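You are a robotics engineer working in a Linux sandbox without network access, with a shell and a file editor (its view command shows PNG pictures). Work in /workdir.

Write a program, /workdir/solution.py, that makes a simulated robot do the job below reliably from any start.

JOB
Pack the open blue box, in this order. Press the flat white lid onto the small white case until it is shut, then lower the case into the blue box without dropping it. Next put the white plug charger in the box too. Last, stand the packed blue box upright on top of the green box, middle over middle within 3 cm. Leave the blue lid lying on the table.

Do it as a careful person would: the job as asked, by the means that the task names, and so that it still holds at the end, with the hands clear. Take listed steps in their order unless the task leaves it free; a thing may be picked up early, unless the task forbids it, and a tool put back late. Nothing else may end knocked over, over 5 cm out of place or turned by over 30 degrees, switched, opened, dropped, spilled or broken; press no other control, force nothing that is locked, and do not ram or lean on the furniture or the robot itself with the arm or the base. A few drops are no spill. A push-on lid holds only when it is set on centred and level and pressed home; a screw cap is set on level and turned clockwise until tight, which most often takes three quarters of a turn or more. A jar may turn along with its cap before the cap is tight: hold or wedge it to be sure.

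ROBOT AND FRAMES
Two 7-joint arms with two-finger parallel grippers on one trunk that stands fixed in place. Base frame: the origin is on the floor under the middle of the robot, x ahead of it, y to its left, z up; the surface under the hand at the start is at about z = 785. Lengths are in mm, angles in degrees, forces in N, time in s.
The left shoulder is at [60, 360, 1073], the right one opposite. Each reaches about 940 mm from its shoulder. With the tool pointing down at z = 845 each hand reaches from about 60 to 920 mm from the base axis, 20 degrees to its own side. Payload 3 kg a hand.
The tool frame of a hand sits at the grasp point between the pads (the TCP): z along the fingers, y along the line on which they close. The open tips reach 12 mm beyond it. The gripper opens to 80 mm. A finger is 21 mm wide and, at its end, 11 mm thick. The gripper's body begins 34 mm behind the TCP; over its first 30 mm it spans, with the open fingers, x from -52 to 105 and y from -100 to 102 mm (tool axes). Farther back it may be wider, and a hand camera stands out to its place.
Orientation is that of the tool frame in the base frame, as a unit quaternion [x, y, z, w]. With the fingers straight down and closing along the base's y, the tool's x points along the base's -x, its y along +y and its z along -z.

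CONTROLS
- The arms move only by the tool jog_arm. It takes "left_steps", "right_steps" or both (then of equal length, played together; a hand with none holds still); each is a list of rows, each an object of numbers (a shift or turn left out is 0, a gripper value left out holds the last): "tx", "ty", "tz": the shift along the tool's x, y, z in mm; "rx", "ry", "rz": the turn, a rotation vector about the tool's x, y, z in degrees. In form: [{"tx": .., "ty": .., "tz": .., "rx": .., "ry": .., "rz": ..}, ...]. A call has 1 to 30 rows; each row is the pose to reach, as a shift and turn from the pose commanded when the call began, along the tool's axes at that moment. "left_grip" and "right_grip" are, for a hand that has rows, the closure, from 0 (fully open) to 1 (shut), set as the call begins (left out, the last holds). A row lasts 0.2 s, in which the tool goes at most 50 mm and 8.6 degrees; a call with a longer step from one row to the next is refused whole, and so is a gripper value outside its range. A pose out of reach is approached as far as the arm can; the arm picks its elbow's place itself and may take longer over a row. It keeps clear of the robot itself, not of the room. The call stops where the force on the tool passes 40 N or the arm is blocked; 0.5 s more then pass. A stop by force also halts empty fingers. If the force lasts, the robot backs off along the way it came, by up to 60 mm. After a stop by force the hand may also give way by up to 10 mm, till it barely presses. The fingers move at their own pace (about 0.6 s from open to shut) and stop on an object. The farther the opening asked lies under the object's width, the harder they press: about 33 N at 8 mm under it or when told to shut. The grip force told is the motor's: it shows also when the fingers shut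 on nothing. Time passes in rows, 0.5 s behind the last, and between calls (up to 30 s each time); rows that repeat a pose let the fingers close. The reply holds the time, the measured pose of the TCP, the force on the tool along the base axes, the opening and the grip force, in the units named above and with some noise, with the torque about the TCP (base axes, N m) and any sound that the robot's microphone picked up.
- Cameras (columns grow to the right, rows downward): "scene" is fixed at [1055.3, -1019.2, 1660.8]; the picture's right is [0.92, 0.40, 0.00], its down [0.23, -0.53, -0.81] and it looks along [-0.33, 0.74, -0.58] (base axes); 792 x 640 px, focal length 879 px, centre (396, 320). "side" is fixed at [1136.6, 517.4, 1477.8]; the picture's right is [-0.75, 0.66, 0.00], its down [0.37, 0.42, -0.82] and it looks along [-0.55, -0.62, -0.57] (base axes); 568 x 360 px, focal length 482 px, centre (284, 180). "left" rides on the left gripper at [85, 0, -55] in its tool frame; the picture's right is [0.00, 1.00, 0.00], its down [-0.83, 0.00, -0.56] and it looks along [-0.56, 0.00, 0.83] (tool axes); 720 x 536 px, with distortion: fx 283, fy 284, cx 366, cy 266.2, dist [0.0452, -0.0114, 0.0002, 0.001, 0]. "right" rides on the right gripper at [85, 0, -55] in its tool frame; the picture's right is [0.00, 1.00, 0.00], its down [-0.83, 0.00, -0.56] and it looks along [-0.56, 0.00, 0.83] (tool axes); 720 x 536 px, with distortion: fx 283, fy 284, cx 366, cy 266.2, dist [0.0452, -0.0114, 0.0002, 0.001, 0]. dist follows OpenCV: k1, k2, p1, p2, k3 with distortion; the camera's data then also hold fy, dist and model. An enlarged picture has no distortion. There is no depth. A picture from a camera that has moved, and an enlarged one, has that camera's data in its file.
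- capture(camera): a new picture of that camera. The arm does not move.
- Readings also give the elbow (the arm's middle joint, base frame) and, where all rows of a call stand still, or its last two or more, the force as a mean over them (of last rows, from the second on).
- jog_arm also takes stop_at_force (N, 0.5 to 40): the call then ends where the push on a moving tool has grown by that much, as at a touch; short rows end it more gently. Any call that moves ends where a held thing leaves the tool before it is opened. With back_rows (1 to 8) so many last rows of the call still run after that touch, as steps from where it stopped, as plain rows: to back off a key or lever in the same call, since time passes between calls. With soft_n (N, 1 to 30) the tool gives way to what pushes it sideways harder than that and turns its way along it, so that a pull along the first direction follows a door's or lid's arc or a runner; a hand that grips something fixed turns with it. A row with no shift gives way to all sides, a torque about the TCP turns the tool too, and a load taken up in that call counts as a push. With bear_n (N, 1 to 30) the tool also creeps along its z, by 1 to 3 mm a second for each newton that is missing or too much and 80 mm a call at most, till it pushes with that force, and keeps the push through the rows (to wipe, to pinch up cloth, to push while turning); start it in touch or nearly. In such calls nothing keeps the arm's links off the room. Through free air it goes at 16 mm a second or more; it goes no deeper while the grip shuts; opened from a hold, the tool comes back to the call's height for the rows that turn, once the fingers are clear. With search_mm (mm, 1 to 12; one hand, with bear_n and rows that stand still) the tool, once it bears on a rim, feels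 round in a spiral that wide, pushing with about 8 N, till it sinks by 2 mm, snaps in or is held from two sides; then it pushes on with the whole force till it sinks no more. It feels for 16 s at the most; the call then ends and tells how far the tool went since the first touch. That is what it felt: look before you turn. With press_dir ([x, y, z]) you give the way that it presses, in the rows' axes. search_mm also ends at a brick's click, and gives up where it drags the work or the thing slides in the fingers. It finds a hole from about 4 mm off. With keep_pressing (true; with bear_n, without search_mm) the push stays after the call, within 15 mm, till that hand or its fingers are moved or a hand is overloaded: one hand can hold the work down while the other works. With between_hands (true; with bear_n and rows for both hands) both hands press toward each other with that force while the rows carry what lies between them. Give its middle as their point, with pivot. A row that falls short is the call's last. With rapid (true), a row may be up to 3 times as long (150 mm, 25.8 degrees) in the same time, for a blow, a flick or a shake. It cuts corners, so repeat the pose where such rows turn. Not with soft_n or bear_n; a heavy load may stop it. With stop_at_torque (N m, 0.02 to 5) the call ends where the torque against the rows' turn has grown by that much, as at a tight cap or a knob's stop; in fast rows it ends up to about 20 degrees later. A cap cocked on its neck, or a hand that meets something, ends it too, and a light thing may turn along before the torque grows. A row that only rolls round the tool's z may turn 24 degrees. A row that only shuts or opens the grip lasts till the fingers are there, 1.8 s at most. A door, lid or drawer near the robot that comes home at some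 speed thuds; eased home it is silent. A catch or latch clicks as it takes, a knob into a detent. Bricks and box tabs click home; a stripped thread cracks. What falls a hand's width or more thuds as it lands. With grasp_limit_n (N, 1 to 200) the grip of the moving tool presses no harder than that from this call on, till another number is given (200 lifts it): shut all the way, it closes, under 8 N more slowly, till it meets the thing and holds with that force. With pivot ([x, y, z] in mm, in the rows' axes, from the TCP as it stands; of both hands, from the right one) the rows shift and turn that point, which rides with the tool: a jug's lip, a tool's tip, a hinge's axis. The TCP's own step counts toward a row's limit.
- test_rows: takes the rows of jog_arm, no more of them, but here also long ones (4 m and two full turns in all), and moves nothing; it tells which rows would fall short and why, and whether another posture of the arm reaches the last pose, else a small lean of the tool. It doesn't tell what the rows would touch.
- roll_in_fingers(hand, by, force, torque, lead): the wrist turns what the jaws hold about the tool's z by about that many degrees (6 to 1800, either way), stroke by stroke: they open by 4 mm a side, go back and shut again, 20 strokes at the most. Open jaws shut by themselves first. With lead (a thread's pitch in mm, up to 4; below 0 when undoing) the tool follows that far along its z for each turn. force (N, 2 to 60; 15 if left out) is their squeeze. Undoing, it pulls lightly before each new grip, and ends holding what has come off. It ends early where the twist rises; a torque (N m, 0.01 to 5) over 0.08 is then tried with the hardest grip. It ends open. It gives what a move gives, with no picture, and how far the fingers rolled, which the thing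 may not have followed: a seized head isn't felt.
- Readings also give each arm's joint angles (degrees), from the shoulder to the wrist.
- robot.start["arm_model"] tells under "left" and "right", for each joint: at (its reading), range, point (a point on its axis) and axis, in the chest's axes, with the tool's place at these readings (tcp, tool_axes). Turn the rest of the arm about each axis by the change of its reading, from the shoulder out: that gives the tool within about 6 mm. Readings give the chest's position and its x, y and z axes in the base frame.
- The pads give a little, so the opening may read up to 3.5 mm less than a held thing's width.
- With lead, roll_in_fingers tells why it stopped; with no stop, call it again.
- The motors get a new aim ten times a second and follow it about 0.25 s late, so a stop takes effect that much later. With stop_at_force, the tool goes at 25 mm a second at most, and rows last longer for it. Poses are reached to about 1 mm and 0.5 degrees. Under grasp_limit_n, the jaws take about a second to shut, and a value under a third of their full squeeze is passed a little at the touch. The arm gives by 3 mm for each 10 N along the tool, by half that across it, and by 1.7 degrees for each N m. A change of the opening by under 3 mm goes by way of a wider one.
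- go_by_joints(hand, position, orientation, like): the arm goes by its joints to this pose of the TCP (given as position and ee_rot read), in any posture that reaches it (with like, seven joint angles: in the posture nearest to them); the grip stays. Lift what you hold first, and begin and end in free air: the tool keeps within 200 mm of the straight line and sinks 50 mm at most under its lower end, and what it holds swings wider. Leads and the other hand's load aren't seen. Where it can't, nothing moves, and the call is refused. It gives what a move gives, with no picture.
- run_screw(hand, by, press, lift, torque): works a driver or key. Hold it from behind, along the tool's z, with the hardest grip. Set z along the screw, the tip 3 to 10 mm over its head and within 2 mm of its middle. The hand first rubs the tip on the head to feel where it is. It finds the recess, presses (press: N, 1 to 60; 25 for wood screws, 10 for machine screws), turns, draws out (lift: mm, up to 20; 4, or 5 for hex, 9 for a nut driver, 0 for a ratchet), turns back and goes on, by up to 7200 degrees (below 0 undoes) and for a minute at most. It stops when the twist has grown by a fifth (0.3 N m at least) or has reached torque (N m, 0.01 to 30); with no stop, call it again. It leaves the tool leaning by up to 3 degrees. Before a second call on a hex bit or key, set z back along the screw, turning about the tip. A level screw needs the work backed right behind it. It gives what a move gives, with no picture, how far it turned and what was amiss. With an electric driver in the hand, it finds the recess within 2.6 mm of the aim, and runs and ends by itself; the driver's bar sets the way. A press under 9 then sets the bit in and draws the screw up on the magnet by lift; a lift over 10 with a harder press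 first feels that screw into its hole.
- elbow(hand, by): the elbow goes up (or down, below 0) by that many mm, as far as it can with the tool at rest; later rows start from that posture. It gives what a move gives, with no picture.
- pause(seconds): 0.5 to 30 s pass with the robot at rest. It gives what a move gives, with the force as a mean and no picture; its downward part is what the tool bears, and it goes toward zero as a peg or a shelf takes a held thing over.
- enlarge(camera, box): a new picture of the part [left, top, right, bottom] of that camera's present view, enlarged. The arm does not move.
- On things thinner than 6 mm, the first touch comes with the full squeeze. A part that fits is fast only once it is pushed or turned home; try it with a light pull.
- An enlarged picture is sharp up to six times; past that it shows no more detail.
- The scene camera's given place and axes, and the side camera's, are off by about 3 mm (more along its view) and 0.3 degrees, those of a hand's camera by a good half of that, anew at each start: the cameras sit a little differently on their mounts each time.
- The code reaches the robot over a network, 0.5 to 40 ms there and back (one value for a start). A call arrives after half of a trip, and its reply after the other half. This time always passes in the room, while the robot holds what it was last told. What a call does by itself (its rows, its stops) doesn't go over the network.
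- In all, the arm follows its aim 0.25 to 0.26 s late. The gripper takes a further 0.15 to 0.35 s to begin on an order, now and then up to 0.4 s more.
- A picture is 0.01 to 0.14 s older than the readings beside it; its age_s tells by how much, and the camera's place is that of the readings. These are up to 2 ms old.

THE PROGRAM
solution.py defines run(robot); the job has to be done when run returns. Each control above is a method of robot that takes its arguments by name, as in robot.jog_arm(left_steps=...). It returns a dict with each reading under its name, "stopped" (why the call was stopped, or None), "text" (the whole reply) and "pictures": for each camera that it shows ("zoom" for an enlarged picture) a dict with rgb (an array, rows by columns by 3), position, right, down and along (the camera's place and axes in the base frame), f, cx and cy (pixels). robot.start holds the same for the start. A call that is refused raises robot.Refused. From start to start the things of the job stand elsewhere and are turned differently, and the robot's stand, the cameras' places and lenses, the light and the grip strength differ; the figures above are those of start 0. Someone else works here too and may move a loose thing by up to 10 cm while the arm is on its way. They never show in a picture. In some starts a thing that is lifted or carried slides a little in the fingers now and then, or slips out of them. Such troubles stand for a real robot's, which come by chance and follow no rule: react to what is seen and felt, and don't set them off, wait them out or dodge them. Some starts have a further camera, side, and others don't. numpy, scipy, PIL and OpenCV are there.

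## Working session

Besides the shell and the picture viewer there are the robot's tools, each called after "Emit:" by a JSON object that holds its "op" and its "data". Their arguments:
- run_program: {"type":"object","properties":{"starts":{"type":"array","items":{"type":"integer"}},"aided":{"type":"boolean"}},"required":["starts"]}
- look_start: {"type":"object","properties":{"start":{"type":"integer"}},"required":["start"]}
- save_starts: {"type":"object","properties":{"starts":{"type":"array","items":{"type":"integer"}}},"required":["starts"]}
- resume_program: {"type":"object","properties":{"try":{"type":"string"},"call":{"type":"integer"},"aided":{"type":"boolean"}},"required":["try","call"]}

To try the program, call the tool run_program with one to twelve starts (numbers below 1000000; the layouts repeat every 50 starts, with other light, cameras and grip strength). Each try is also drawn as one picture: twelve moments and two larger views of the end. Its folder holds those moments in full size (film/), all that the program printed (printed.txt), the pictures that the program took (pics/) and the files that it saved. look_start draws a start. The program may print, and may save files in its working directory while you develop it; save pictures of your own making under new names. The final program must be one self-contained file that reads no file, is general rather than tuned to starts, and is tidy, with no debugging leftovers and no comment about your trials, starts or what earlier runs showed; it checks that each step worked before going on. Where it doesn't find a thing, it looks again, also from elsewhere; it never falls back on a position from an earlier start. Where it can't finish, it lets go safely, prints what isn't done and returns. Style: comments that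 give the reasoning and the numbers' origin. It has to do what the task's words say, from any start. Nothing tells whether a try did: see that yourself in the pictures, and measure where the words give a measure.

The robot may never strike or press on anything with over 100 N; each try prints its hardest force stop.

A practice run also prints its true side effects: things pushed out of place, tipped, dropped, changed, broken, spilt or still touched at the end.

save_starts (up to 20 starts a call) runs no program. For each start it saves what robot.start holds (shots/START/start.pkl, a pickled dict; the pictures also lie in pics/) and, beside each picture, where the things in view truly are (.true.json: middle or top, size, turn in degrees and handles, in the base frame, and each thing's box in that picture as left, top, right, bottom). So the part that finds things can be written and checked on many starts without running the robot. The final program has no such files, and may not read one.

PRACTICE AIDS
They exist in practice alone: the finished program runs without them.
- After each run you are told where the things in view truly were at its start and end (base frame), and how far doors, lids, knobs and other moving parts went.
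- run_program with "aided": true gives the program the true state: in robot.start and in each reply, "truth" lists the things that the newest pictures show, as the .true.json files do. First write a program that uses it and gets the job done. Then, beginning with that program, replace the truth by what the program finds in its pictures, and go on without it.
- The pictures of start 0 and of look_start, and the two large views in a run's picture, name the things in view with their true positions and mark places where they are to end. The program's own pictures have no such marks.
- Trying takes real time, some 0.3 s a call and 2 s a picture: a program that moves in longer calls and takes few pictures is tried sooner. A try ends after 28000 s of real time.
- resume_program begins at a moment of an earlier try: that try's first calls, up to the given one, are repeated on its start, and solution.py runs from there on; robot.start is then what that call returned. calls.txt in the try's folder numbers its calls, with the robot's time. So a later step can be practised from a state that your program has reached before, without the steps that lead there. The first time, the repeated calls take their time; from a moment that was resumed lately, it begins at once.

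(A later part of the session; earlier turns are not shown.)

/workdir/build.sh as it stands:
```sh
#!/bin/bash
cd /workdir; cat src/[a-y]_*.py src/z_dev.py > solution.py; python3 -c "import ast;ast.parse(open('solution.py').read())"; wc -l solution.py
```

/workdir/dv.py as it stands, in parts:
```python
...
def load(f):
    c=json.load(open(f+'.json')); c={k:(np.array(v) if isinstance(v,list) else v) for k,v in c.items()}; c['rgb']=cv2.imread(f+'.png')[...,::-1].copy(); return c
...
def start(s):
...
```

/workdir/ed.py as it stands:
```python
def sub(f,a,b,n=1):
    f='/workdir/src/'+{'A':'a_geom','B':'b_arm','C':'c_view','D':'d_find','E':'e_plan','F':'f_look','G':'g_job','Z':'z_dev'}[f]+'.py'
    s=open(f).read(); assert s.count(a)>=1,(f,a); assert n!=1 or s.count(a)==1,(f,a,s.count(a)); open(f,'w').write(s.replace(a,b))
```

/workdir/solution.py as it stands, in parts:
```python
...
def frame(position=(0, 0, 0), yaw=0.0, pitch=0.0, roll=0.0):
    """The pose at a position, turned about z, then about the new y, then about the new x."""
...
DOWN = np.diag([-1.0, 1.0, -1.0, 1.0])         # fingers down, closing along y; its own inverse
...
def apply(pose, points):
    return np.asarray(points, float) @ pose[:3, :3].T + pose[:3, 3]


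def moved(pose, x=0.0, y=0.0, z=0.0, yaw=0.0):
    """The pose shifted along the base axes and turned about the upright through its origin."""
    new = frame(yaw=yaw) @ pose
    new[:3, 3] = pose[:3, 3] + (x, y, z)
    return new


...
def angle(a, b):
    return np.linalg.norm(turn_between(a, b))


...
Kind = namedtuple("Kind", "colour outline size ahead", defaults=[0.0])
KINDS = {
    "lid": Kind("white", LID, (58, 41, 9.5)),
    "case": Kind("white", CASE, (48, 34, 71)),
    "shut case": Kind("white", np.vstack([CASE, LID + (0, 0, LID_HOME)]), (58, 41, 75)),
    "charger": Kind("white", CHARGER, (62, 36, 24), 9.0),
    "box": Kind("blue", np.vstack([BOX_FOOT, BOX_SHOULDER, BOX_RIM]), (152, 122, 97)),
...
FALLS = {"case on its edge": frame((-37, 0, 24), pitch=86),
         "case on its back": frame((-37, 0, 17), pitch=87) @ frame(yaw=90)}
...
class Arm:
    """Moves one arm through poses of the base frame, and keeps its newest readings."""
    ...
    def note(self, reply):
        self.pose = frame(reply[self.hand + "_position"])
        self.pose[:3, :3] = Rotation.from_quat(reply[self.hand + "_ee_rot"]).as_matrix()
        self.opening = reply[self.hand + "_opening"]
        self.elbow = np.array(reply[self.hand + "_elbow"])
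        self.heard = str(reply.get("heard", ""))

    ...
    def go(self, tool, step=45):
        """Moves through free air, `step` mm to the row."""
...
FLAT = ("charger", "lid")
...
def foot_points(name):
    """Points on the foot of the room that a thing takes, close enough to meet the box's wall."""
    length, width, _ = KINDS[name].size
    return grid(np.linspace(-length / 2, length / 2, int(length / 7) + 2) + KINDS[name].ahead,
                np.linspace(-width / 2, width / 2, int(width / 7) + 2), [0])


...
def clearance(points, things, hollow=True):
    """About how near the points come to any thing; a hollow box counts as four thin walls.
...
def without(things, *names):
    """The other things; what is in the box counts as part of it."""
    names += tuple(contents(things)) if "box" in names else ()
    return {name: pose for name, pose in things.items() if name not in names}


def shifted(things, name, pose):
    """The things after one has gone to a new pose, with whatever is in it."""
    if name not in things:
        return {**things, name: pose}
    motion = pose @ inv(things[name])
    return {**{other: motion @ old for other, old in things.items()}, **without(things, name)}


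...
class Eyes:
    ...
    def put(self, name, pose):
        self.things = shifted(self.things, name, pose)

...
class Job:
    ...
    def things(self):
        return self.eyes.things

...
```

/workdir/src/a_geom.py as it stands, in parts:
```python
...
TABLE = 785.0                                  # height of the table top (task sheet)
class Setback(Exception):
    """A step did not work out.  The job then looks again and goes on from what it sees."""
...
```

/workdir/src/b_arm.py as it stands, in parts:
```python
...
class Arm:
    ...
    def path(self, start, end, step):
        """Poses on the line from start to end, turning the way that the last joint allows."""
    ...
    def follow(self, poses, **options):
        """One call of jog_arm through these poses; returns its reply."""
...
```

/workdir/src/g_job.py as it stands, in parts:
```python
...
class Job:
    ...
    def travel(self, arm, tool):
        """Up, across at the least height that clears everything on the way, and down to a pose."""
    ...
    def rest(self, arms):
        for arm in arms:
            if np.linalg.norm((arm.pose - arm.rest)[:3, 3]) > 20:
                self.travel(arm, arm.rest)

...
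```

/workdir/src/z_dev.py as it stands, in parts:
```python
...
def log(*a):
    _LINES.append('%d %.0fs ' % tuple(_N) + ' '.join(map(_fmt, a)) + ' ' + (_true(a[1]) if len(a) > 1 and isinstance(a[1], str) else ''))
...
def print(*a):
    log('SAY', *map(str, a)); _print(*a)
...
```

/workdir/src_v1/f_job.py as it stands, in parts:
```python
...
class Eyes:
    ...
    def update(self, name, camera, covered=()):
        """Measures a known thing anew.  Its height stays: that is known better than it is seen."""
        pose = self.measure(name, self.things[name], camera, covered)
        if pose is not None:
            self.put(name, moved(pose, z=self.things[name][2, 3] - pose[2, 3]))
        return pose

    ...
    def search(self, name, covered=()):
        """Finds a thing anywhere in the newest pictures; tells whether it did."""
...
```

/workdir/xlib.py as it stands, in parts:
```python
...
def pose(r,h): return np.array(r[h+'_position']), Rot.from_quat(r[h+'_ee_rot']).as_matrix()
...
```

```bash
cd /workdir && python3 - <<'EOF'
import pickle, numpy as np, glob
np.set_printoptions(precision=0,suppress=True,linewidth=200)
s=pickle.load(open('/workdir/shots/0/start.pkl','rb'))
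m=s['arm_model']['left']; print({k:(v if k!='joint' else '') for k,v in m.items()} if isinstance(m,dict) else m)
rows={'left':[], 'right':[]}
for f in sorted(glob.glob('runs/*/dump.pkl')):
    try: J,D=pickle.load(open(f,'rb'))
    except Exception as e: continue
    for j in J:
        sd=1 if j['h']=='left' else -1
        if np.linalg.norm(np.array(j['p'])-(380,480*sd,1120))<10: rows[j['h']].append((f[5:-9],j['n'],j['q'],j['e']))
for h,r in rows.items():
    q=np.array([x[2] for x in r]); print(h,len(q),'median',np.median(q,axis=0),'elbow',np.median([x[3] for x in r],axis=0))
    d=np.abs(q-np.median(q,axis=0)).max(axis=1); print(np.percentile(d,[10,25,50,75,90,95,99]))
    seen=set()
    for x,dd in zip(r,d):
        if dd>45 and x[0] not in seen: seen.add(x[0]); print('  ',x[0],x[1],np.array(x[2]),np.array(x[3]))
EOF
```

```text
{'at': [9.76, -5.6, 5.94, 113.38, 0.61, 72.19, 15.51], 'range': [[-164.0, 164.0], [-99.0, 99.0], [-164.0, 164.0], [6.0, 174.0], [-164.0, 164.0], [-33.0, 179.0], [-209.0, 119.0]], 'point': [[60.0, 360.0, 0.0], [60.0, 360.0, 0.0], [29.6, 365.2, 314.5], [108.7, 343.0, 322.5], [485.1, 237.8, 283.6], [485.1, 237.8, 283.6], [569.9, 214.3, 176.6]], 'axis': [[0.0, 0.0, -1.0], [0.1696, 0.9855, 0.0], [0.0961, -0.0165, -0.9952], [0.2701, 0.9628, 0.0101], [-0.9175, 0.2542, 0.3059], [0.267, 0.9637, 0.0], [0.0, 0.0, 1.0]], 'slides': [False, False, False, False, False, False, False], 'tcp': [569.9, 214.2, 76.6], 'tool_axes': [[-1.0, -0.0004, 0.0], [-0.0004, 1.0, 0.0], [0.0, 0.0, -1.0]]}
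left 286 median [ -2. -41. -16. 148. -11.  73. -45.] elbow [ -83.  381. 1362.]
[  2.   5.  13.  26.  64.  64. 151.]
   019_start135 103 [-51. -44.  25. 147.  18.  75. -72.] [ -18.  212. 1352.]
   020_start201 51 [ 44. -64. -46. 144. -40.  90. -16.] [ -83.  581. 1266.]
   024_start640873 73 [-50. -43.  24. 147.  17.  74. -71.] [ -17.  216. 1358.]
   027_start33 57 [-137.   63.  134.  145.  -40.   89.  -17.] [ -87.  579. 1265.]
   029_start19 37 [-50. -44.  25. 147.  17.  75. -72.] [ -19.  213. 1352.]
   030_start19 36 [-52. -44.  25. 148.  18.  75. -73.] [ -14.  205. 1353.]
   031_start14 67 [ 49. -68. -48. 143. -44.  94. -12.] [ -72.  607. 1241.]
   031_start19 42 [-50. -44.  25. 147.  18.  74. -72.] [ -20.  212. 1352.]
   031_start2 105 [-141.   60.  136.  145.  -37.   87.  -19.] [ -93.  563. 1282.]
   031_start35 71 [-142.   60.  136.  146.  -37.   86.  -20.] [ -96.  553. 1283.]
right 473 median [ -2. -41. -16. 147. -11.  73. -46.] elbow [ -88. -380. 1363.]
[  1.   2.   5.  12.  27.  37. 122.]
   018_start0 156 [-56. -46.  29. 147.  20.  76. -75.] [  -5. -196. 1347.]
   018_start14 60 [ 104.   56. -138.  145.   34.   84.  -88.] [  60. -122. 1302.]
   020_start200 20 [-52. -44.  26. 147.  19.  75. -73.] [ -18. -206. 1353.]
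   020_start201 33 [-141.   60.  135.  145.  -38.   87.  -20.] [ -91. -561. 1284.]
   025_start21 96 [ 59. -80. -50. 142. -51. 104.  -5.] [ -40. -652. 1181.]
   025_start24 90 [-51. -44.  25. 147.  18.  75. -73.] [ -13. -208. 1352.]
   029_start25 35 [-82. -60.  45. 145.  38.  87. -92.] [  83. -112. 1282.]
   030_start25 35 [-82. -61.  45. 145.  39.  88. -93.] [  84. -104. 1278.]
   030_start32 143 [ 120.   46. -148.  146.   23.   77.  -77.] [   8. -184. 1342.]
   031_start19 116 [ 47. -66. -47. 144. -42.  92. -14.] [ -80. -598. 1250.]
```

```bash
cd /workdir && cat src/[a-y]_*.py > solution.py && cat >> solution.py <<'EOF'

def run(robot):
    np.set_printoptions(precision=1, suppress=True, linewidth=200)
    P = [-2, -41, -16, 147, -11, 73, -45]
    for hand in ("left", "right"):
        arm = Arm(robot, hand)
        def gj(pose, like, tag):
            try:
                r = robot.go_by_joints(hand=hand, position=pose[:3, 3].tolist(), orientation=Rotation.from_matrix(pose[:3, :3]).as_quat().tolist(), like=list(like))
                arm.note(r); arm.aim = pose
                print(hand, tag, r['time'], r['stopped'], np.array(r[hand + '_joint angles']), arm.pose[:3, 3], arm.elbow, '%.1f' % angle(arm.pose, pose))
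                return r
            except robot.Refused as e:
                print(hand, tag, 'REFUSED', e)
        r = gj(arm.rest, P, 'rest')
        if hand == 'left': print(r['text'])
        for like in ([-141, 60, 135, 145, -38, 87, -20], [104, 56, -138, 145, 34, 84, -88], [59, -80, -50, 142, -51, 104, -5]):
            gj(arm.rest, like, 'to odd'); gj(arm.rest, P, 'back')
        far = frame((400, -110 * arm.side, 1050), -60 * arm.side) @ DOWN
        gj(far, [160, -75, -90, 114, -77, 83, -21], 'to far odd'); gj(arm.rest, P, 'back')
        far = frame((860, 0, 1050), -20 * arm.side, -40) @ DOWN
        arm.go(far); gj(arm.rest, P, 'back from far')
        far = frame((300, -100 * arm.side, 1050), -170 * arm.side) @ DOWN
        arm.go(far); gj(arm.rest, P, 'back from near')
        arm.go(moved(arm.rest, z=10)); print(arm.pose[:3, 3])
EOF
```

```text
(no output)
```

Emit:
{"op": "run_program", "data": {"starts": [0], "aided": true}}

```text
start 0: the program ran to its end; ended at 114 s after 29 calls; force stops 0; side effects: none; picture: runs/032_start0/film.png
truly, at the start (base frame, mm): small case middle [873.0, -48.0, 820.0], turned -126.0 degrees; box middle [751.0, -238.0, 833.0], turned 97.0 degrees; plug charger middle [884.0, -295.0, 797.0], turned 103.0 degrees; box middle [562.0, 169.0, 824.0], turned -145.0 degrees; curled paper middle [630.0, -489.0, 803.0]; box lid middle [370.0, -472.0, 798.0], turned 90.0 degrees; stop button middle [844.0, 358.0, 884.0], slid to 0.0 (shut 0.0, open 6.0)
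truly, at the end (base frame, mm): small case middle [873.0, -48.0, 820.0], turned -126.0 degrees; box middle [751.0, -238.0, 833.0], turned 97.0 degrees; plug charger middle [884.0, -295.0, 797.0], turned 103.0 degrees; box middle [562.0, 169.0, 824.0], turned -145.0 degrees; box lid middle [370.0, -472.0, 798.0], turned 90.0 degrees; curled paper middle [630.0, -489.0, 803.0]
truly, parts that move: stop button slides from 0 (shut) to 6 (open) mm: 0 at the start, 0 to 0 on the way, 0 at the end; right table drawer slides from 0 (shut) to 340 (open) mm: 0 at the start, 0 to 0 on the way, 0 at the end
  144.5  -39.5   88.8  -17.5] [ 380.   480.  1120.2] [ -86.1  575.6 1269.7] 0.3
left back 14.1 None [ -2.  -40.9 -15.5 147.5 -10.4  72.7 -45.8] [ 379.7  480.1 1119.7] [ -86.5  378.4 1364. ] 0.3
left to odd 19.2 None [ 103.2   56.9 -137.4  145.2   34.7   84.3  -88.8] [ 379.7  480.3 1119.8] [  58.1  121.  1296.6] 0.2
left back 26.9 None [ -1.6 -41.  -15.8 147.4 -10.7  72.8 -45.6] [ 379.4  480.5 1120. ] [ -87.3  375.7 1363.2] 0.1
left to odd 29.2 None [ 55.6 -75.2 -49.6 142.7 -48.5 100.2  -7.5] [ 380.   480.1 1120. ] [ -55.1  636.7 1204.5] 0.1
left back 31.6 None [ -1.6 -40.9 -15.7 147.4 -10.8  72.8 -45.4] [ 379.9  480.  1119.8] [ -86.7  377.2 1363. ] 0.2
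left to far odd 37.0 None [161.8 -59.9 -83.2 108.8 -59.6  86.1  31.3] [ 400.8 -109.8 1049.9] [ 340.2  362.6 1239.4] 0.4
left back 42.3 None [ -1.2 -41.1 -16.2 147.4 -10.9  72.8 -45.4] [ 379.9  480.1 1119.9] [ -90.3  378.2 1363.9] 0.1
left back from far 50.8 None [ -1.1 -41.  -16.3 147.4 -10.9  72.9 -45.3] [ 380.3  479.8 1119.9] [ -88.4  377.1 1363.9] 0.2
left back from near 57.8 None [ -1.2 -40.9 -16.1 147.4 -10.8  72.9 -45.4] [ 380.7  479.4 1119.5] [ -86.2  382.5 1364.2] 0.2
[ 381.2  479.7 1130.7]
right rest 61.2 None [ -2.1 -41.  -15.3 147.6 -10.8  72.7 -45.6] [ 379.5 -480.6 1120. ] [ -90.1 -376.6 1363.3] 0.3
right to odd 66.8 None [-137.7   62.   134.2  144.4  -39.4   88.7  -17.1] [ 380.  -480.1 1119.9] [ -87.9 -573.9 1271.4] 0.3
right back 72.2 None [ -2.5 -40.9 -14.9 147.5 -10.4  72.6 -45.6] [ 380.2 -479.6 1120. ] [ -89.8 -372.5 1362.8] 0.2
right to odd 77.0 None [ 103.1   56.8 -137.3  145.    34.6   84.6  -89.2] [ 380.  -479.9 1119.9] [  63.5 -119.7 1299.7] 0.3
right back 82.3 None [ -0.9 -41.1 -16.4 147.5 -11.1  72.8 -45.2] [ 380.3 -480.  1119.5] [ -89.  -378.  1360.9] 0.2
right to odd 84.7 None [ 55.5 -75.5 -49.7 142.8 -48.6 100.   -7.4] [ 380.4 -480.4 1119.7] [ -55.5 -636.  1204.7] 0.4
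right back 87.0 None [ -1.8 -41.  -15.6 147.5 -10.8  72.7 -45.3] [ 380.2 -480.4 1119.7] [ -89.8 -378.7 1362.1] 0.1
right to far odd 92.4 None [162.  -60.2 -83.1 108.7 -59.7  86.5  31.6] [ 399.7  110.4 1050.4] [ 340.6 -363.4 1238. ] 0.1
right back 97.7 None [ -1.1 -41.1 -16.1 147.4 -11.   72.8 -45.3] [ 380.1 -479.5 1120.1] [ -87.9 -378.9 1365. ] 0.2
right back from far 107.0 None [ -1.5 -41.1 -15.8 147.5 -11.   72.7 -45.3] [ 379.8 -480.  1120.5] [ -88.6 -379.6 1364. ] 0.3
right back from near 113.4 None [ -1.2 -41.1 -16.1 147.5 -11.1  72.7 -45.2] [ 380.1 -480.6 1120. ] [ -91.5 -378.5 1362.5] 0.2
[ 378.8 -479.2 1131.1]
```

```bash
cd /workdir && cat runs/0[23]*/log.txt | grep " measure " | awk '{for(i=1;i<=NF;i++) if($i=="True"){print $(i+2)}}' | python3 -c "
import sys,numpy as np
v=np.array([float(x) for x in sys.stdin]); print(len(v), np.percentile(v,[0,1,5,25,50,75,95,99,100]).round(1))"
cat > /tmp/e4.py <<'EOF'
import sys; sys.path.insert(0, '/workdir')
from ed import sub
sub('B', '''STRETCH = 716.0            # shoulder to wrist: 719 mm at full stretch by the arm model
''', '''STRETCH = 716.0            # shoulder to wrist: 719 mm at full stretch by the arm model
POSTURE = [-2, -41, -16, 147, -11, 73, -45]    # the joints of either arm at rest, with the elbow up
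''')
sub('B', '''        self.elbow = np.array(reply[self.hand + "_elbow"])
''', '''        self.elbow, self.joints = (np.array(reply[self.hand + key]) for key in ("_elbow", "_joint angles"))
''')
sub('B', '''            self.aim = self.pose               # in free air the hand is where it is commanded
        raise Setback(f"the {self.hand} arm fell short")
''', '''            self.aim = self.pose               # in free air the hand is where it is commanded
        self.failed.append(tool)
        raise Setback(f"the {self.hand} arm fell short")

    def go_to_rest(self):
        """Goes by the joints, which also brings back an elbow that has drifted round.

        The hand may sink by 50 mm on that way, so it first rises 70 above the stacked boxes.
        """
        if np.abs(self.joints - POSTURE).max() < 5:
            return
        self.follow(self.path(self.aim, moved(self.aim, z=max(TABLE + 250 - self.aim[2, 3], 0)), 45))
        try:
            reply = self.robot.go_by_joints(
                hand=self.hand, position=self.rest[:3, 3].tolist(), like=POSTURE,
                orientation=Rotation.from_matrix(self.rest[:3, :3]).as_quat().tolist())
        except self.robot.Refused:
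            return self.go(self.rest)
        self.note(reply)
        self.aim = self.pose
''')
sub('G', '''    def rest(self, arms):
        for arm in arms:
            if np.linalg.norm((arm.pose - arm.rest)[:3, 3]) > 20:
                self.travel(arm, arm.rest)
''', '''    def make_way(self, worker=None):
        """Sends the arms to rest, except one that is to work and still has its elbow up."""
        for arm in self.arms:
            if arm is not worker or abs(arm.joints[2]) > 45:      # the third joint swings the elbow
                arm.go_to_rest()
''')
sub('G', '''        self.rest(other for other in self.arms if other is not arm)
''', '''        self.make_way(arm)
''', n=3)
sub('G', '''self.rest(self.arms)''', '''self.make_way()''', n=3)
sub('F', '''            self.too_high[arm.hand] = pose[2, 3] - guess[2, 3]
''', '''            self.too_high[arm.hand] = np.clip(pose[2, 3] - guess[2, 3], -4, 4)
''')
EOF
python3 /tmp/e4.py; grep -n "self.rest(" src/g_job.py; grep -n "make_way" src/g_job.py
```

```text
735 [-3.7 -3.3 -2.9 -1.1  0.   1.3  3.4  5.   6.7]
61:    def make_way(self, worker=None):
71:        self.make_way(arm)
192:        self.make_way(arm)
268:        self.make_way()
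290:        self.make_way()
303:                self.make_way(arm)
336:        self.make_way()
```

```bash
cd /workdir && cat > /tmp/e5.py <<'EOF'
import sys; sys.path.insert(0, '/workdir')
from ed import sub
sub('B', '''        The hand may sink by 50 mm on that way, so it first rises 70 above the stacked boxes.
''', '''        The hand may sink by 50 mm on that way, so it first rises 100 above the stacked boxes.
''')
sub('B', '''        self.follow(self.path(self.aim, moved(self.aim, z=max(TABLE + 250 - self.aim[2, 3], 0)), 45))
        try:
''', '''        self.follow(self.path(self.aim, moved(self.aim, z=max(TABLE + 280 - self.aim[2, 3], 0)), 45))
        if self.pose[2, 3] < TABLE + 250:
            return self.go(self.rest)
        try:
''')
sub('F', '''-4, 4)''', '''-5, 5)''')
EOF
python3 /tmp/e5.py; sed -n '/def go_to_rest/,/self.aim = self.pose/p' src/b_arm.py; ./build.sh
```

```text
    def go_to_rest(self):
        """Goes by the joints, which also brings back an elbow that has drifted round.

        The hand may sink by 50 mm on that way, so it first rises 100 above the stacked boxes.
        """
        if np.abs(self.joints - POSTURE).max() < 5:
            return
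        self.follow(self.path(self.aim, moved(self.aim, z=max(TABLE + 280 - self.aim[2, 3], 0)), 45))
        if self.pose[2, 3] < TABLE + 250:
            return self.go(self.rest)
        try:
            reply = self.robot.go_by_joints(
                hand=self.hand, position=self.rest[:3, 3].tolist(), like=POSTURE,
                orientation=Rotation.from_matrix(self.rest[:3, :3]).as_quat().tolist())
        except self.robot.Refused:
            return self.go(self.rest)
        self.note(reply)
        self.aim = self.pose
1562 solution.py
```

Emit:
{"op": "run_program", "data": {"starts": [14,70014,1201,33033,5502,600,9135,41223,2019,77725,6032,80008]}}

```text
start 14: the program ran to its end; ended at 196 s after 114 calls; force stops 0; side effects: none; picture: runs/033_start14/film.png
truly, at the start (base frame, mm): small case middle [900.0, -8.0, 820.0], turned 98.0 degrees; box middle [716.0, -94.0, 833.0], turned 66.0 degrees; plug charger middle [782.0, -345.0, 797.0], turned -83.0 degrees; box middle [410.0, 122.0, 824.0], turned -125.0 degrees; stop button middle [844.0, 308.0, 884.0], slid to 0.0 (shut 0.0, open 6.0); box lid middle [370.0, -465.0, 798.0], turned 90.0 degrees
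truly, at the end (base frame, mm): small case middle [382.0, 142.0, 903.0], turned -33.0 degrees; box middle [410.0, 123.0, 912.0], turned 56.0 degrees; plug charger middle [434.0, 108.0, 880.0], turned -34.0 degrees; box middle [410.0, 122.0, 824.0], turned -125.0 degrees; box lid middle [370.0, -465.0, 798.0], turned 90.0 degrees; small case lid middle [382.0, 142.0, 938.0], turned 146.0 degrees; curled paper middle [630.0, -539.0, 803.0]
truly, parts that move: stop button slides from 0 (shut) to 6 (open) mm: 0 at the start, 0 to 0 on the way, 0 at the end; right table drawer slides from 0 (shut) to 340 (open) mm: 0 at the start, 0 to 0 on the way, 0 at the end; middle table drawer slides from 0 (shut) to 340 (open) mm: 0 at the start, 0 to 0 on the way, 0 at the end
Done.

start 70014: the program ran to its end; ended at 234 s after 128 calls; force stops 0; side effects: none; picture: runs/033_start70014/film.png
truly, at the start (base frame, mm): small case middle [900.0, -8.0, 820.0], turned 98.0 degrees; box middle [716.0, -94.0, 833.0], turned 66.0 degrees; plug charger middle [782.0, -345.0, 797.0], turned -83.0 degrees; box middle [410.0, 122.0, 824.0], turned -125.0 degrees; stop button middle [844.0, 308.0, 884.0], slid to 0.0 (shut 0.0, open 6.0); small case lid middle [870.0, 85.0, 790.0], turned 90.0 degrees; stop button box middle [877.0, 322.0, 827.0], turned 24.0 degrees; box lid middle [370.0, -465.0, 798.0], turned 90.0 degrees
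truly, at the end (base frame, mm): small case middle [384.0, 146.0, 903.0], turned 144.0 degrees; box middle [412.0, 125.0, 912.0], turned 55.0 degrees; plug charger middle [436.0, 109.0, 880.0], turned -35.0 degrees; box middle [410.0, 122.0, 824.0], turned -125.0 degrees; box lid middle [370.0, -465.0, 798.0], turned 90.0 degrees; small case lid middle [384.0, 146.0, 938.0], turned -36.0 degrees; curled paper middle [630.0, -539.0, 803.0]
truly, parts that move: stop button slides from 0 (shut) to 6 (open) mm: 0 at the start, 0 to 0 on the way, 0 at the end; right table drawer slides from 0 (shut) to 340 (open) mm: 0 at the start, 0 to 0 on the way, 0 at the end; middle table drawer slides from 0 (shut) to 340 (open) mm: 0 at the start, 0 to 0 on the way, 0 at the end
Done.

start 1201: the program ran to its end; ended at 224 s after 126 calls; force stops 0; side effects: none; picture: runs/033_start1201/film.png
truly, at the start (base frame, mm): small case middle [901.0, -190.0, 820.0], turned -3.0 degrees; box middle [678.0, -323.0, 833.0], turned -48.0 degrees; plug charger middle [887.0, -435.0, 797.0], turned 77.0 degrees; box middle [435.0, -282.0, 824.0], turned -125.0 degrees; curled paper middle [580.0, -539.0, 803.0]; box lid middle [320.0, -570.0, 798.0], turned 90.0 degrees; stop button middle [794.0, 308.0, 884.0], slid to 0.0 (shut 0.0, open 6.0)
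truly, at the end (base frame, mm): small case middle [418.0, -308.0, 903.0], turned 55.0 degrees; box middle [438.0, -280.0, 912.0], turned -35.0 degrees; plug charger middle [455.0, -255.0, 880.0], turned 55.0 degrees; box middle [435.0, -282.0, 824.0], turned -125.0 degrees; small case lid middle [418.0, -308.0, 938.0], turned 55.0 degrees; box lid middle [320.0, -570.0, 798.0], turned 90.0 degrees; curled paper middle [580.0, -539.0, 803.0]
truly, parts that move: stop button slides from 0 (shut) to 6 (open) mm: 0 at the start, 0 to 0 on the way, 0 at the end; right table drawer slides from 0 (shut) to 340 (open) mm: 0 at the start, 0 to 0 on the way, 0 at the end; middle table drawer slides from 0 (shut) to 340 (open) mm: 0 at the start, 0 to 0 on the way, 0 at the end
Done.

start 33033: the program ran to its end; ended at 143 s after 82 calls; force stops 0; side effects: none; picture: runs/033_start33033/film.png
truly, at the start (base frame, mm): small case middle [681.0, 259.0, 820.0], turned 155.0 degrees; box middle [598.0, -238.0, 833.0], turned 152.0 degrees; plug charger middle [795.0, -148.0, 797.0], turned 158.0 degrees; box middle [496.0, 260.0, 824.0], turned 69.0 degrees; stop button middle [794.0, 358.0, 884.0], slid to 0.0 (shut 0.0, open 6.0); stop button box middle [827.0, 373.0, 827.0], turned 24.0 degrees; small case lid middle [820.0, 241.0, 790.0], turned 90.0 degrees; box lid middle [320.0, -309.0, 798.0], turned 90.0 degrees
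truly, at the end (base frame, mm): small case middle [463.0, 272.0, 903.0], turned 160.0 degrees; box middle [496.0, 261.0, 912.0], turned -110.0 degrees; plug charger middle [523.0, 251.0, 880.0], turned 160.0 degrees; box middle [496.0, 260.0, 824.0], turned 69.0 degrees; small case lid middle [463.0, 272.0, 938.0], turned -20.0 degrees; box lid middle [320.0, -309.0, 798.0], turned 90.0 degrees; curled paper middle [580.0, -489.0, 803.0]; turntable switch middle [546.0, -765.0, 835.0], turned to -9.0 degrees (shut -9.0, open 9.0)
truly, parts that move: stop button slides from 0 (shut) to 6 (open) mm: 0 at the start, 0 to 0 on the way, 0 at the end; turntable switch turns from -9 (shut) to 9 (open) degrees: -9 at the start, -9 to -9 on the way, -9 at the end; right table drawer slides from 0 (shut) to 340 (open) mm: 0 at the start, 0 to 0 on the way, 0 at the end; middle table drawer slides from 0 (shut) to 340 (open) mm: 0 at the start, 0 to 0 on the way, 0 at the end
Done.

start 5502: the program ran to its end; ended at 176 s after 107 calls; force stops 0; side effects: none; picture: runs/033_start5502/film.png
truly, at the start (base frame, mm): small case middle [682.0, 26.0, 820.0], turned -119.0 degrees; box middle [795.0, -392.0, 833.0], turned 88.0 degrees; plug charger middle [675.0, -96.0, 797.0], turned -107.0 degrees; box middle [419.0, -183.0, 824.0], turned 5.0 degrees; curled paper middle [580.0, -489.0, 803.0]; stop button middle [794.0, 358.0, 884.0], slid to 0.0 (shut 0.0, open 6.0); small case lid middle [820.0, 17.0, 790.0], turned 90.0 degrees; stop button box middle [827.0, 372.0, 827.0], turned 24.0 degrees
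truly, at the end (base frame, mm): small case middle [457.0, -178.0, 903.0], turned -174.0 degrees; box middle [420.0, -183.0, 912.0], turned 96.0 degrees; plug charger middle [389.0, -186.0, 880.0], turned -174.0 degrees; box middle [419.0, -183.0, 824.0], turned 5.0 degrees; box lid middle [320.0, -533.0, 798.0], turned 90.0 degrees; small case lid middle [457.0, -178.0, 938.0], turned 6.0 degrees; curled paper middle [580.0, -489.0, 803.0]; turntable switch middle [545.0, -765.0, 835.0], turned to -9.0 degrees (shut -9.0, open 9.0)
truly, parts that move: stop button slides from 0 (shut) to 6 (open) mm: 0 at the start, 0 to 0 on the way, 0 at the end; turntable switch turns from -9 (shut) to 9 (open) degrees: -9 at the start, -9 to -9 on the way, -9 at the end; right table drawer slides from 0 (shut) to 340 (open) mm: 0 at the start, 0 to 0 on the way, 0 at the end; turntable platter turns from 0 (shut) to 360 (open) degrees: -0 at the start, -0 to -0 on the way, -0 at the end; middle table drawer slides from 0 (shut) to 340 (open) mm: 0 at the start, 0 to 0 on the way, 0 at the end
Done.

start 600: the program ran to its end; ended at 262 s after 157 calls; force stops 0; side effects: none; picture: runs/033_start600/film.png
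truly, at the start (base frame, mm): small case middle [873.0, -48.0, 820.0], turned -126.0 degrees; box middle [751.0, -238.0, 833.0], turned 97.0 degrees; plug charger middle [884.0, -295.0, 797.0], turned 103.0 degrees; box middle [562.0, 169.0, 824.0], turned -145.0 degrees; curled paper middle [630.0, -489.0, 803.0]; box lid middle [370.0, -472.0, 798.0], turned 90.0 degrees
truly, at the end (base frame, mm): small case middle [592.0, 191.0, 903.0], turned -144.0 degrees; box middle [565.0, 169.0, 912.0], turned 125.0 degrees; plug charger middle [544.0, 151.0, 880.0], turned 36.0 degrees; box middle [562.0, 169.0, 824.0], turned -145.0 degrees; box lid middle [370.0, -472.0, 798.0], turned 90.0 degrees; small case lid middle [592.0, 191.0, 938.0], turned 36.0 degrees; curled paper middle [630.0, -489.0, 803.0]
truly, parts that move: right table drawer slides from 0 (shut) to 340 (open) mm: 0 at the start, 0 to 0 on the way, 0 at the end; stop button slides from 0 (shut) to 6 (open) mm: 0 at the start, 0 to 0 on the way, 0 at the end; middle table drawer slides from 0 (shut) to 340 (open) mm: 0 at the start, 0 to 0 on the way, 0 at the end
Done.

start 9135: the program ran to its end; ended at 177 s after 99 calls; force stops 0; side effects: none; picture: runs/033_start9135/film.png
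truly, at the start (base frame, mm): small case middle [686.0, 32.0, 820.0], turned -172.0 degrees; box middle [796.0, -294.0, 833.0], turned -141.0 degrees; plug charger middle [832.0, 50.0, 797.0], turned -158.0 degrees; box middle [370.0, -30.0, 824.0], turned -116.0 degrees; curled paper middle [580.0, -489.0, 803.0]; stop button middle [794.0, 358.0, 884.0], slid to 0.0 (shut 0.0, open 6.0); box lid middle [320.0, -402.0, 798.0], turned 90.0 degrees
truly, at the end (base frame, mm): small case middle [403.0, -42.0, 903.0], turned 154.0 degrees; box middle [371.0, -26.0, 912.0], turned -116.0 degrees; plug charger middle [345.0, -14.0, 880.0], turned 152.0 degrees; box middle [370.0, -30.0, 824.0], turned -116.0 degrees; box lid middle [320.0, -402.0, 798.0], turned 90.0 degrees; curled paper middle [580.0, -489.0, 803.0]; turntable switch middle [545.0, -765.0, 835.0], turned to -9.0 degrees (shut -9.0, open 9.0)
truly, parts that move: stop button slides from 0 (shut) to 6 (open) mm: 0 at the start, 0 to 0 on the way, 0 at the end; turntable switch turns from -9 (shut) to 9 (open) degrees: -9 at the start, -9 to -9 on the way, -9 at the end; right table drawer slides from 0 (shut) to 340 (open) mm: 0 at the start, 0 to 0 on the way, 0 at the end; middle table drawer slides from 0 (shut) to 340 (open) mm: 0 at the start, 0 to 0 on the way, 0 at the end
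Done.

start 41223: the program ran to its end; ended at 125 s after 79 calls; force stops 0; side effects: none; picture: runs/033_start41223/film.png
truly, at the start (base frame, mm): small case middle [667.0, 302.0, 820.0], turned -133.0 degrees; box middle [640.0, -108.0, 833.0], turned -60.0 degrees; plug charger middle [813.0, 119.0, 797.0], turned -58.0 degrees; box middle [500.0, 301.0, 824.0], turned 179.0 degrees; stop button middle [794.0, 408.0, 884.0], slid to 0.0 (shut 0.0, open 6.0); box lid middle [320.0, -258.0, 798.0], turned 90.0 degrees; stop button box middle [827.0, 422.0, 827.0], turned 24.0 degrees
truly, at the end (base frame, mm): small case middle [502.0, 336.0, 903.0], turned -91.0 degrees; box middle [500.0, 300.0, 912.0], turned -1.0 degrees; plug charger middle [499.0, 270.0, 880.0], turned -92.0 degrees; box middle [500.0, 301.0, 824.0], turned 179.0 degrees; small case lid middle [502.0, 336.0, 938.0], turned 88.0 degrees; curled paper middle [580.0, -439.0, 803.0]; box lid middle [320.0, -258.0, 798.0], turned 90.0 degrees; turntable switch middle [545.0, -715.0, 835.0], turned to -9.0 degrees (shut -9.0, open 9.0); turntable platter middle [410.0, -780.0, 837.0], turned to -0.0 degrees (shut 0.0, open 360.0); scan turntable middle [435.0, -780.0, 809.0], turned 90.0 degrees
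truly, parts that move: stop button slides from 0 (shut) to 6 (open) mm: 0 at the start, 0 to 0 on the way, 0 at the end; turntable platter turns from 0 (shut) to 360 (open) degrees: -0 at the start, -0 to -0 on the way, -0 at the end; right table drawer slides from 0 (shut) to 340 (open) mm: 0 at the start, 0 to 0 on the way, 0 at the end; middle table drawer slides from 0 (shut) to 340 (open) mm: 0 at the start, 0 to 0 on the way, 0 at the end; turntable switch turns from -9 (shut) to 9 (open) degrees: -9 at the start, -9 to -9 on the way, -9 at the end
Done.

start 2019: the program ran to its end; ended at 135 s after 82 calls; force stops 0; side effects: none; picture: runs/033_start2019/film.png
truly, at the start (base frame, mm): small case middle [716.0, 110.0, 820.0], turned -151.0 degrees; box middle [564.0, 206.0, 833.0], turned 25.0 degrees; plug charger middle [377.0, -26.0, 797.0], turned -169.0 degrees; box middle [757.0, -223.0, 824.0], turned -3.0 degrees; stop button middle [456.0, -408.0, 884.0], slid to 0.0 (shut 0.0, open 6.0); small case lid middle [430.0, -97.0, 790.0], turned -90.0 degrees; curled paper middle [670.0, 439.0, 803.0]; stop button box middle [423.0, -422.0, 827.0], turned -156.0 degrees
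truly, at the end (base frame, mm): small case middle [762.0, -192.0, 903.0], turned -92.0 degrees; box middle [761.0, -226.0, 912.0], turned -2.0 degrees; plug charger middle [759.0, -259.0, 880.0], turned 87.0 degrees; box middle [757.0, -223.0, 824.0], turned -3.0 degrees; stop button middle [456.0, -408.0, 884.0], slid to 0.0 (shut 0.0, open 6.0); stop button box middle [423.0, -422.0, 827.0], turned -156.0 degrees; curled paper middle [670.0, 439.0, 803.0]
truly, parts that move: stop button slides from 0 (shut) to 6 (open) mm: 0 at the start, 0 to 0 on the way, 0 at the end; right table drawer slides from 0 (shut) to 340 (open) mm: 0 at the start, 0 to 0 on the way, 0 at the end
Done.

start 77725: the program ran to its end; ended at 152 s after 90 calls; force stops 0; side effects: none; picture: runs/033_start77725/film.png
truly, at the start (base frame, mm): small case middle [400.0, -167.0, 820.0], turned -36.0 degrees; box middle [632.0, 154.0, 833.0], turned 172.0 degrees; plug charger middle [594.0, -193.0, 797.0], turned -160.0 degrees; box middle [779.0, -467.0, 824.0], turned -62.0 degrees; stop button middle [506.0, -458.0, 884.0], slid to 0.0 (shut 0.0, open 6.0); stop button box middle [473.0, -472.0, 827.0], turned -156.0 degrees; small case lid middle [442.0, -300.0, 790.0], turned -90.0 degrees
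truly, at the end (base frame, mm): small case middle [750.0, -489.0, 903.0], turned -150.0 degrees; box middle [780.0, -472.0, 912.0], turned 121.0 degrees; plug charger middle [805.0, -457.0, 880.0], turned -150.0 degrees; box middle [779.0, -467.0, 824.0], turned -62.0 degrees; stop button middle [506.0, -458.0, 884.0], slid to 0.0 (shut 0.0, open 6.0); stop button box middle [473.0, -472.0, 827.0], turned -156.0 degrees; small case lid middle [750.0, -489.0, 938.0], turned -150.0 degrees
truly, parts that move: stop button slides from 0 (shut) to 6 (open) mm: 0 at the start, 0 to 0 on the way, 0 at the end; right table drawer slides from 0 (shut) to 340 (open) mm: 0 at the start, 0 to 0 on the way, 0 at the end; middle table drawer slides from 0 (shut) to 340 (open) mm: 0 at the start, 0 to 0 on the way, 0 at the end
Done.

start 6032: the program ran to its end; ended at 135 s after 82 calls; force stops 0; side effects: none; picture: runs/033_start6032/film.png
truly, at the start (base frame, mm): small case middle [600.0, -42.0, 820.0], turned -58.0 degrees; box middle [782.0, -149.0, 833.0], turned 107.0 degrees; plug charger middle [849.0, -366.0, 797.0], turned -65.0 degrees; box middle [521.0, 123.0, 824.0], turned -65.0 degrees; stop button middle [794.0, 358.0, 884.0], slid to 0.0 (shut 0.0, open 6.0); stop button box middle [827.0, 373.0, 827.0], turned 24.0 degrees
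truly, at the end (base frame, mm): small case middle [489.0, 110.0, 903.0], turned -157.0 degrees; box middle [522.0, 124.0, 912.0], turned 113.0 degrees; plug charger middle [551.0, 136.0, 880.0], turned 23.0 degrees; box middle [521.0, 123.0, 824.0], turned -65.0 degrees; box lid middle [320.0, -510.0, 798.0], turned 90.0 degrees; curled paper middle [580.0, -489.0, 803.0]; small case lid middle [489.0, 110.0, 938.0], turned 23.0 degrees; turntable switch middle [546.0, -765.0, 835.0], turned to -9.0 degrees (shut -9.0, open 9.0)
truly, parts that move: stop button slides from 0 (shut) to 6 (open) mm: 0 at the start, 0 to 0 on the way, 0 at the end; right table drawer slides from 0 (shut) to 340 (open) mm: 0 at the start, 0 to 0 on the way, 0 at the end; middle table drawer slides from 0 (shut) to 340 (open) mm: 0 at the start, 0 to 0 on the way, 0 at the end; turntable switch turns from -9 (shut) to 9 (open) degrees: -9 at the start, -9 to -9 on the way, -9 at the end
Done.

start 80008: the program ran to its end; ended at 167 s after 102 calls; force stops 0; side effects: none; picture: runs/033_start80008/film.png
truly, at the start (base frame, mm): small case middle [884.0, 187.0, 820.0], turned 17.0 degrees; box middle [600.0, -173.0, 833.0], turned 166.0 degrees; plug charger middle [746.0, 128.0, 797.0], turned -70.0 degrees; box middle [495.0, 374.0, 824.0], turned -115.0 degrees; stop button middle [794.0, 358.0, 884.0], slid to 0.0 (shut 0.0, open 6.0); stop button box middle [827.0, 373.0, 827.0], turned 24.0 degrees; curled paper middle [580.0, -489.0, 803.0]
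truly, at the end (base frame, mm): small case middle [468.0, 391.0, 903.0], turned 154.0 degrees; box middle [498.0, 376.0, 912.0], turned -116.0 degrees; plug charger middle [526.0, 363.0, 880.0], turned -26.0 degrees; box middle [495.0, 374.0, 824.0], turned -115.0 degrees; small case lid middle [468.0, 391.0, 938.0], turned 154.0 degrees; box lid middle [320.0, -314.0, 798.0], turned 90.0 degrees; curled paper middle [580.0, -489.0, 803.0]; turntable switch middle [546.0, -765.0, 835.0], turned to -9.0 degrees (shut -9.0, open 9.0)
truly, parts that move: stop button slides from 0 (shut) to 6 (open) mm: 0 at the start, 0 to 0 on the way, 0 at the end; turntable switch turns from -9 (shut) to 9 (open) degrees: -9 at the start, -9 to -9 on the way, -9 at the end; right table drawer slides from 0 (shut) to 340 (open) mm: 0 at the start, 0 to 0 on the way, 0 at the end; middle table drawer slides from 0 (shut) to 340 (open) mm: 0 at the start, 0 to 0 on the way, 0 at the end
Done.
```

```bash
cd /workdir && python3 - <<'EOF'
import glob,re,numpy as np
rows=[]
for f in sorted(glob.glob('runs/0[23]*/log.txt')):
    for l in open(f):
        m=re.search(r'in hand (.*?) (left|right) .*\) (True|False) ([\d.]+) \[(.*?)\] ([\d.]+)',l)
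        if m: rows.append((f[5:-8],m[1],m[3],float(m[4]),np.array(m[5].split(),float),float(m[6])))
print(len(rows))
for n in ('lid','shut case','charger'):
    r=[x for x in rows if x[1]==n]
    print(n,len(r),'edges',np.percentile([x[3] for x in r],[0,5,50]),'shift',np.percentile([np.linalg.norm(x[4]) for x in r],[50,95,100]).round(1),'turn',np.percentile([x[5] for x in r],[50,95,100]).round(1))
for x in rows:
    if x[2]=='False' or np.linalg.norm(x[4])>5.5 or x[5]>7: print(x)
EOF
cat runs/033_*/log.txt | grep " measure " | awk '{for(i=1;i<=NF;i++) if($i=="True"||$i=="False"){ if ($(i+1)<0.82) print $0}}' | cut -c1-160; grep -h "END cpu" runs/033_*/log.txt
```

```text
223
lid 97 edges [0.85  0.898 0.96 ] shift [1.5 3.  4.1] turn [0.4 1.2 1.9]
shut case 65 edges [0.8  0.81 0.9 ] shift [1.7 3.1 5.9] turn [0.8 1.1 1.6]
charger 61 edges [0.87 0.91 0.97] shift [1.7 3.1 3.2] turn [0.3 0.7 1.6]
('024_start7315', 'shut case', 'True', 0.85, array([ 5.8, -0.9,  0.7]), 1.1)
86 163s measure shut case right (690.0 -80.9 789.0 y-204.0 t0) False 0.50 4.35 
54 109s measure shut case right (612.4 -205.0 789.0 y-117.4 t0) False 0.58 1.49 
51 93s measure shut case left (671.2 -90.2 789.0 y29.9 t0) True 0.81 -1.83 
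79 142s measure shut case right (833.1 -390.0 789.0 y-1.8 t0) False 0.58 -0.03 
128 228s measure shut case right (650.4 -142.7 789.0 y30.0 t0) True 0.78 -2.51 
53 100s measure shut case right (749.0 -159.2 789.0 y16.9 t0) True 0.81 2.76 
100 201s measure shut case right (627.9 -100.1 789.0 y-30.0 t0) False 0.43 2.36 
21 49s measure case right (399.2 -166.5 785.0 y-36.4 t0) True 0.81 -1.34 
59 109s measure shut case left (629.3 122.5 789.0 y80.2 t0) True 0.78 0.28 
71 142s measure shut case right (818.9 -322.9 789.0 y-51.1 t0) False 0.47 -0.25 
126 223s END cpu 40 
114 196s END cpu 31 
82 135s END cpu 20 
82 142s END cpu 32 
79 125s END cpu 25 
107 175s END cpu 29 
157 262s END cpu 46 
82 134s END cpu 25 
128 233s END cpu 43 
90 152s END cpu 30 
102 166s END cpu 32 
99 177s END cpu 37 
```

```bash
cd /workdir && cat > /tmp/e6.py <<'EOF'
import sys; sys.path.insert(0, '/workdir')
from ed import sub
sub('A', '''KINDS.update({name: Kind(''', '''FORMS = ("shut case", *FALLS)
KINDS.update({name: Kind(''')
sub('C', '''    if kind in ("shut case", *FALLS):          # from''', '''    if kind in FORMS:                          # from''')
sub('E', '''MOVABLE = ("case", "shut case", "box", *FLAT, *FALLS)''', '''MOVABLE = ("case", "shut case", "box", *FLAT, *FALLS)''')
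sub('F', '''    def put(self, name, pose):
        self.things = shifted(self.things, name, pose)
''', '''    def put(self, name, pose):
        """Notes where a thing is.  The shut case is in one of its forms only."""
        self.things = shifted(without(self.things, *FORMS) if name in FORMS else self.things, name, pose)
''')
sub('F', '''            forms = [name, *FALLS] if name == "shut case" else [name]
            alike = forms + [other for other in FLAT if name in FLAT and other in gone]
            others = without(self.things, *gone, *forms)
            for form in forms:
                if self.search(form, others, set(alike) - {form}):
                    self.things = without(self.things, *set(forms) - {form})
                    self.doubted.discard(name)
                    gone.remove(name)
                    break
        return gone
''', '''            forms = FORMS if name in FORMS else (name,)
            alike = {*forms, *(other for other in FLAT if name in FLAT and other in gone)}
            if any(self.search(form, without(self.things, *gone, *forms), alike - {form}) for form in forms):
                self.doubted.discard(name)
                gone.remove(name)
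        return gone
''')
EOF
python3 /tmp/e6.py; cat > src/z_moved.txt <<'EOF'

# fault injection (practice only): the belief about one thing is offset once, as if it had been moved
MOVES = [('lid', 'to', 'lid'), ('case', 'with', 'lid'), ('shut case', 'to', 'shut case'), ('box', 'with', 'shut case'),
         ('box', 'with', 'charger'), ('box', 'to', 'box'), ('green box', 'with', 'box'), ('case', 'to', 'lid')]
_PLAN = {}
_fetch = Job.fetch
def _faulty(j, name):
    if not _PLAN:
        k = int(round(j.robot.start['left_position'][0] * 10)); r = np.random.default_rng(k)
        _PLAN.update(m=MOVES[PICK.get(k, k) % len(MOVES)], r=r)
    def hit(when):
        if _PLAN['m'] and _PLAN['m'][1:] == (when, name):
            n, r = _PLAN['m'][0], _PLAN['r']
            for _ in range(200):
                d, a = r.choice([25, 50, 75, 100]), r.uniform(0, 6.28)
                p = moved(j.things[n], d * np.cos(a), d * np.sin(a), 0, r.uniform(-25, 25))
                if clearance(apply(p, foot_points(n)), without(j.things, n, *[x.load for x in j.arms]), False) > 15 and p[0, 3] < 800: break
            print('INJECT', _PLAN['m'], d); j.eyes.put(n, p); _PLAN['m'] = None
    hit('to'); arm = _fetch(j, name); hit('with')
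    return arm
Job.fetch = _faulty
PICK = {}
EOF
python3 - <<'EOF'
import pickle,glob,os
ks={}
for s in range(40):
    f='/workdir/shots/%d/start.pkl'%s
    if os.path.exists(f): ks[s]=int(round(pickle.load(open(f,'rb'))['left_position'][0]*10))
print({s:k%8 for s,k in ks.items()})
EOF
./build.sh; cat src/z_moved.txt >> solution.py
```

```text
{0: 1, 1: 2, 2: 6, 3: 7, 4: 6, 5: 1, 6: 3, 7: 4, 8: 3, 9: 5, 10: 2, 11: 2, 12: 2, 13: 0, 14: 7, 15: 2, 16: 2, 17: 5, 18: 6, 19: 3, 20: 0, 21: 4, 22: 6, 23: 0, 24: 5, 25: 6, 26: 0, 27: 2, 28: 1, 29: 7, 30: 6, 31: 1, 32: 5, 33: 0, 34: 3, 35: 2, 36: 5, 37: 3, 38: 5, 39: 5}
1560 solution.py
```

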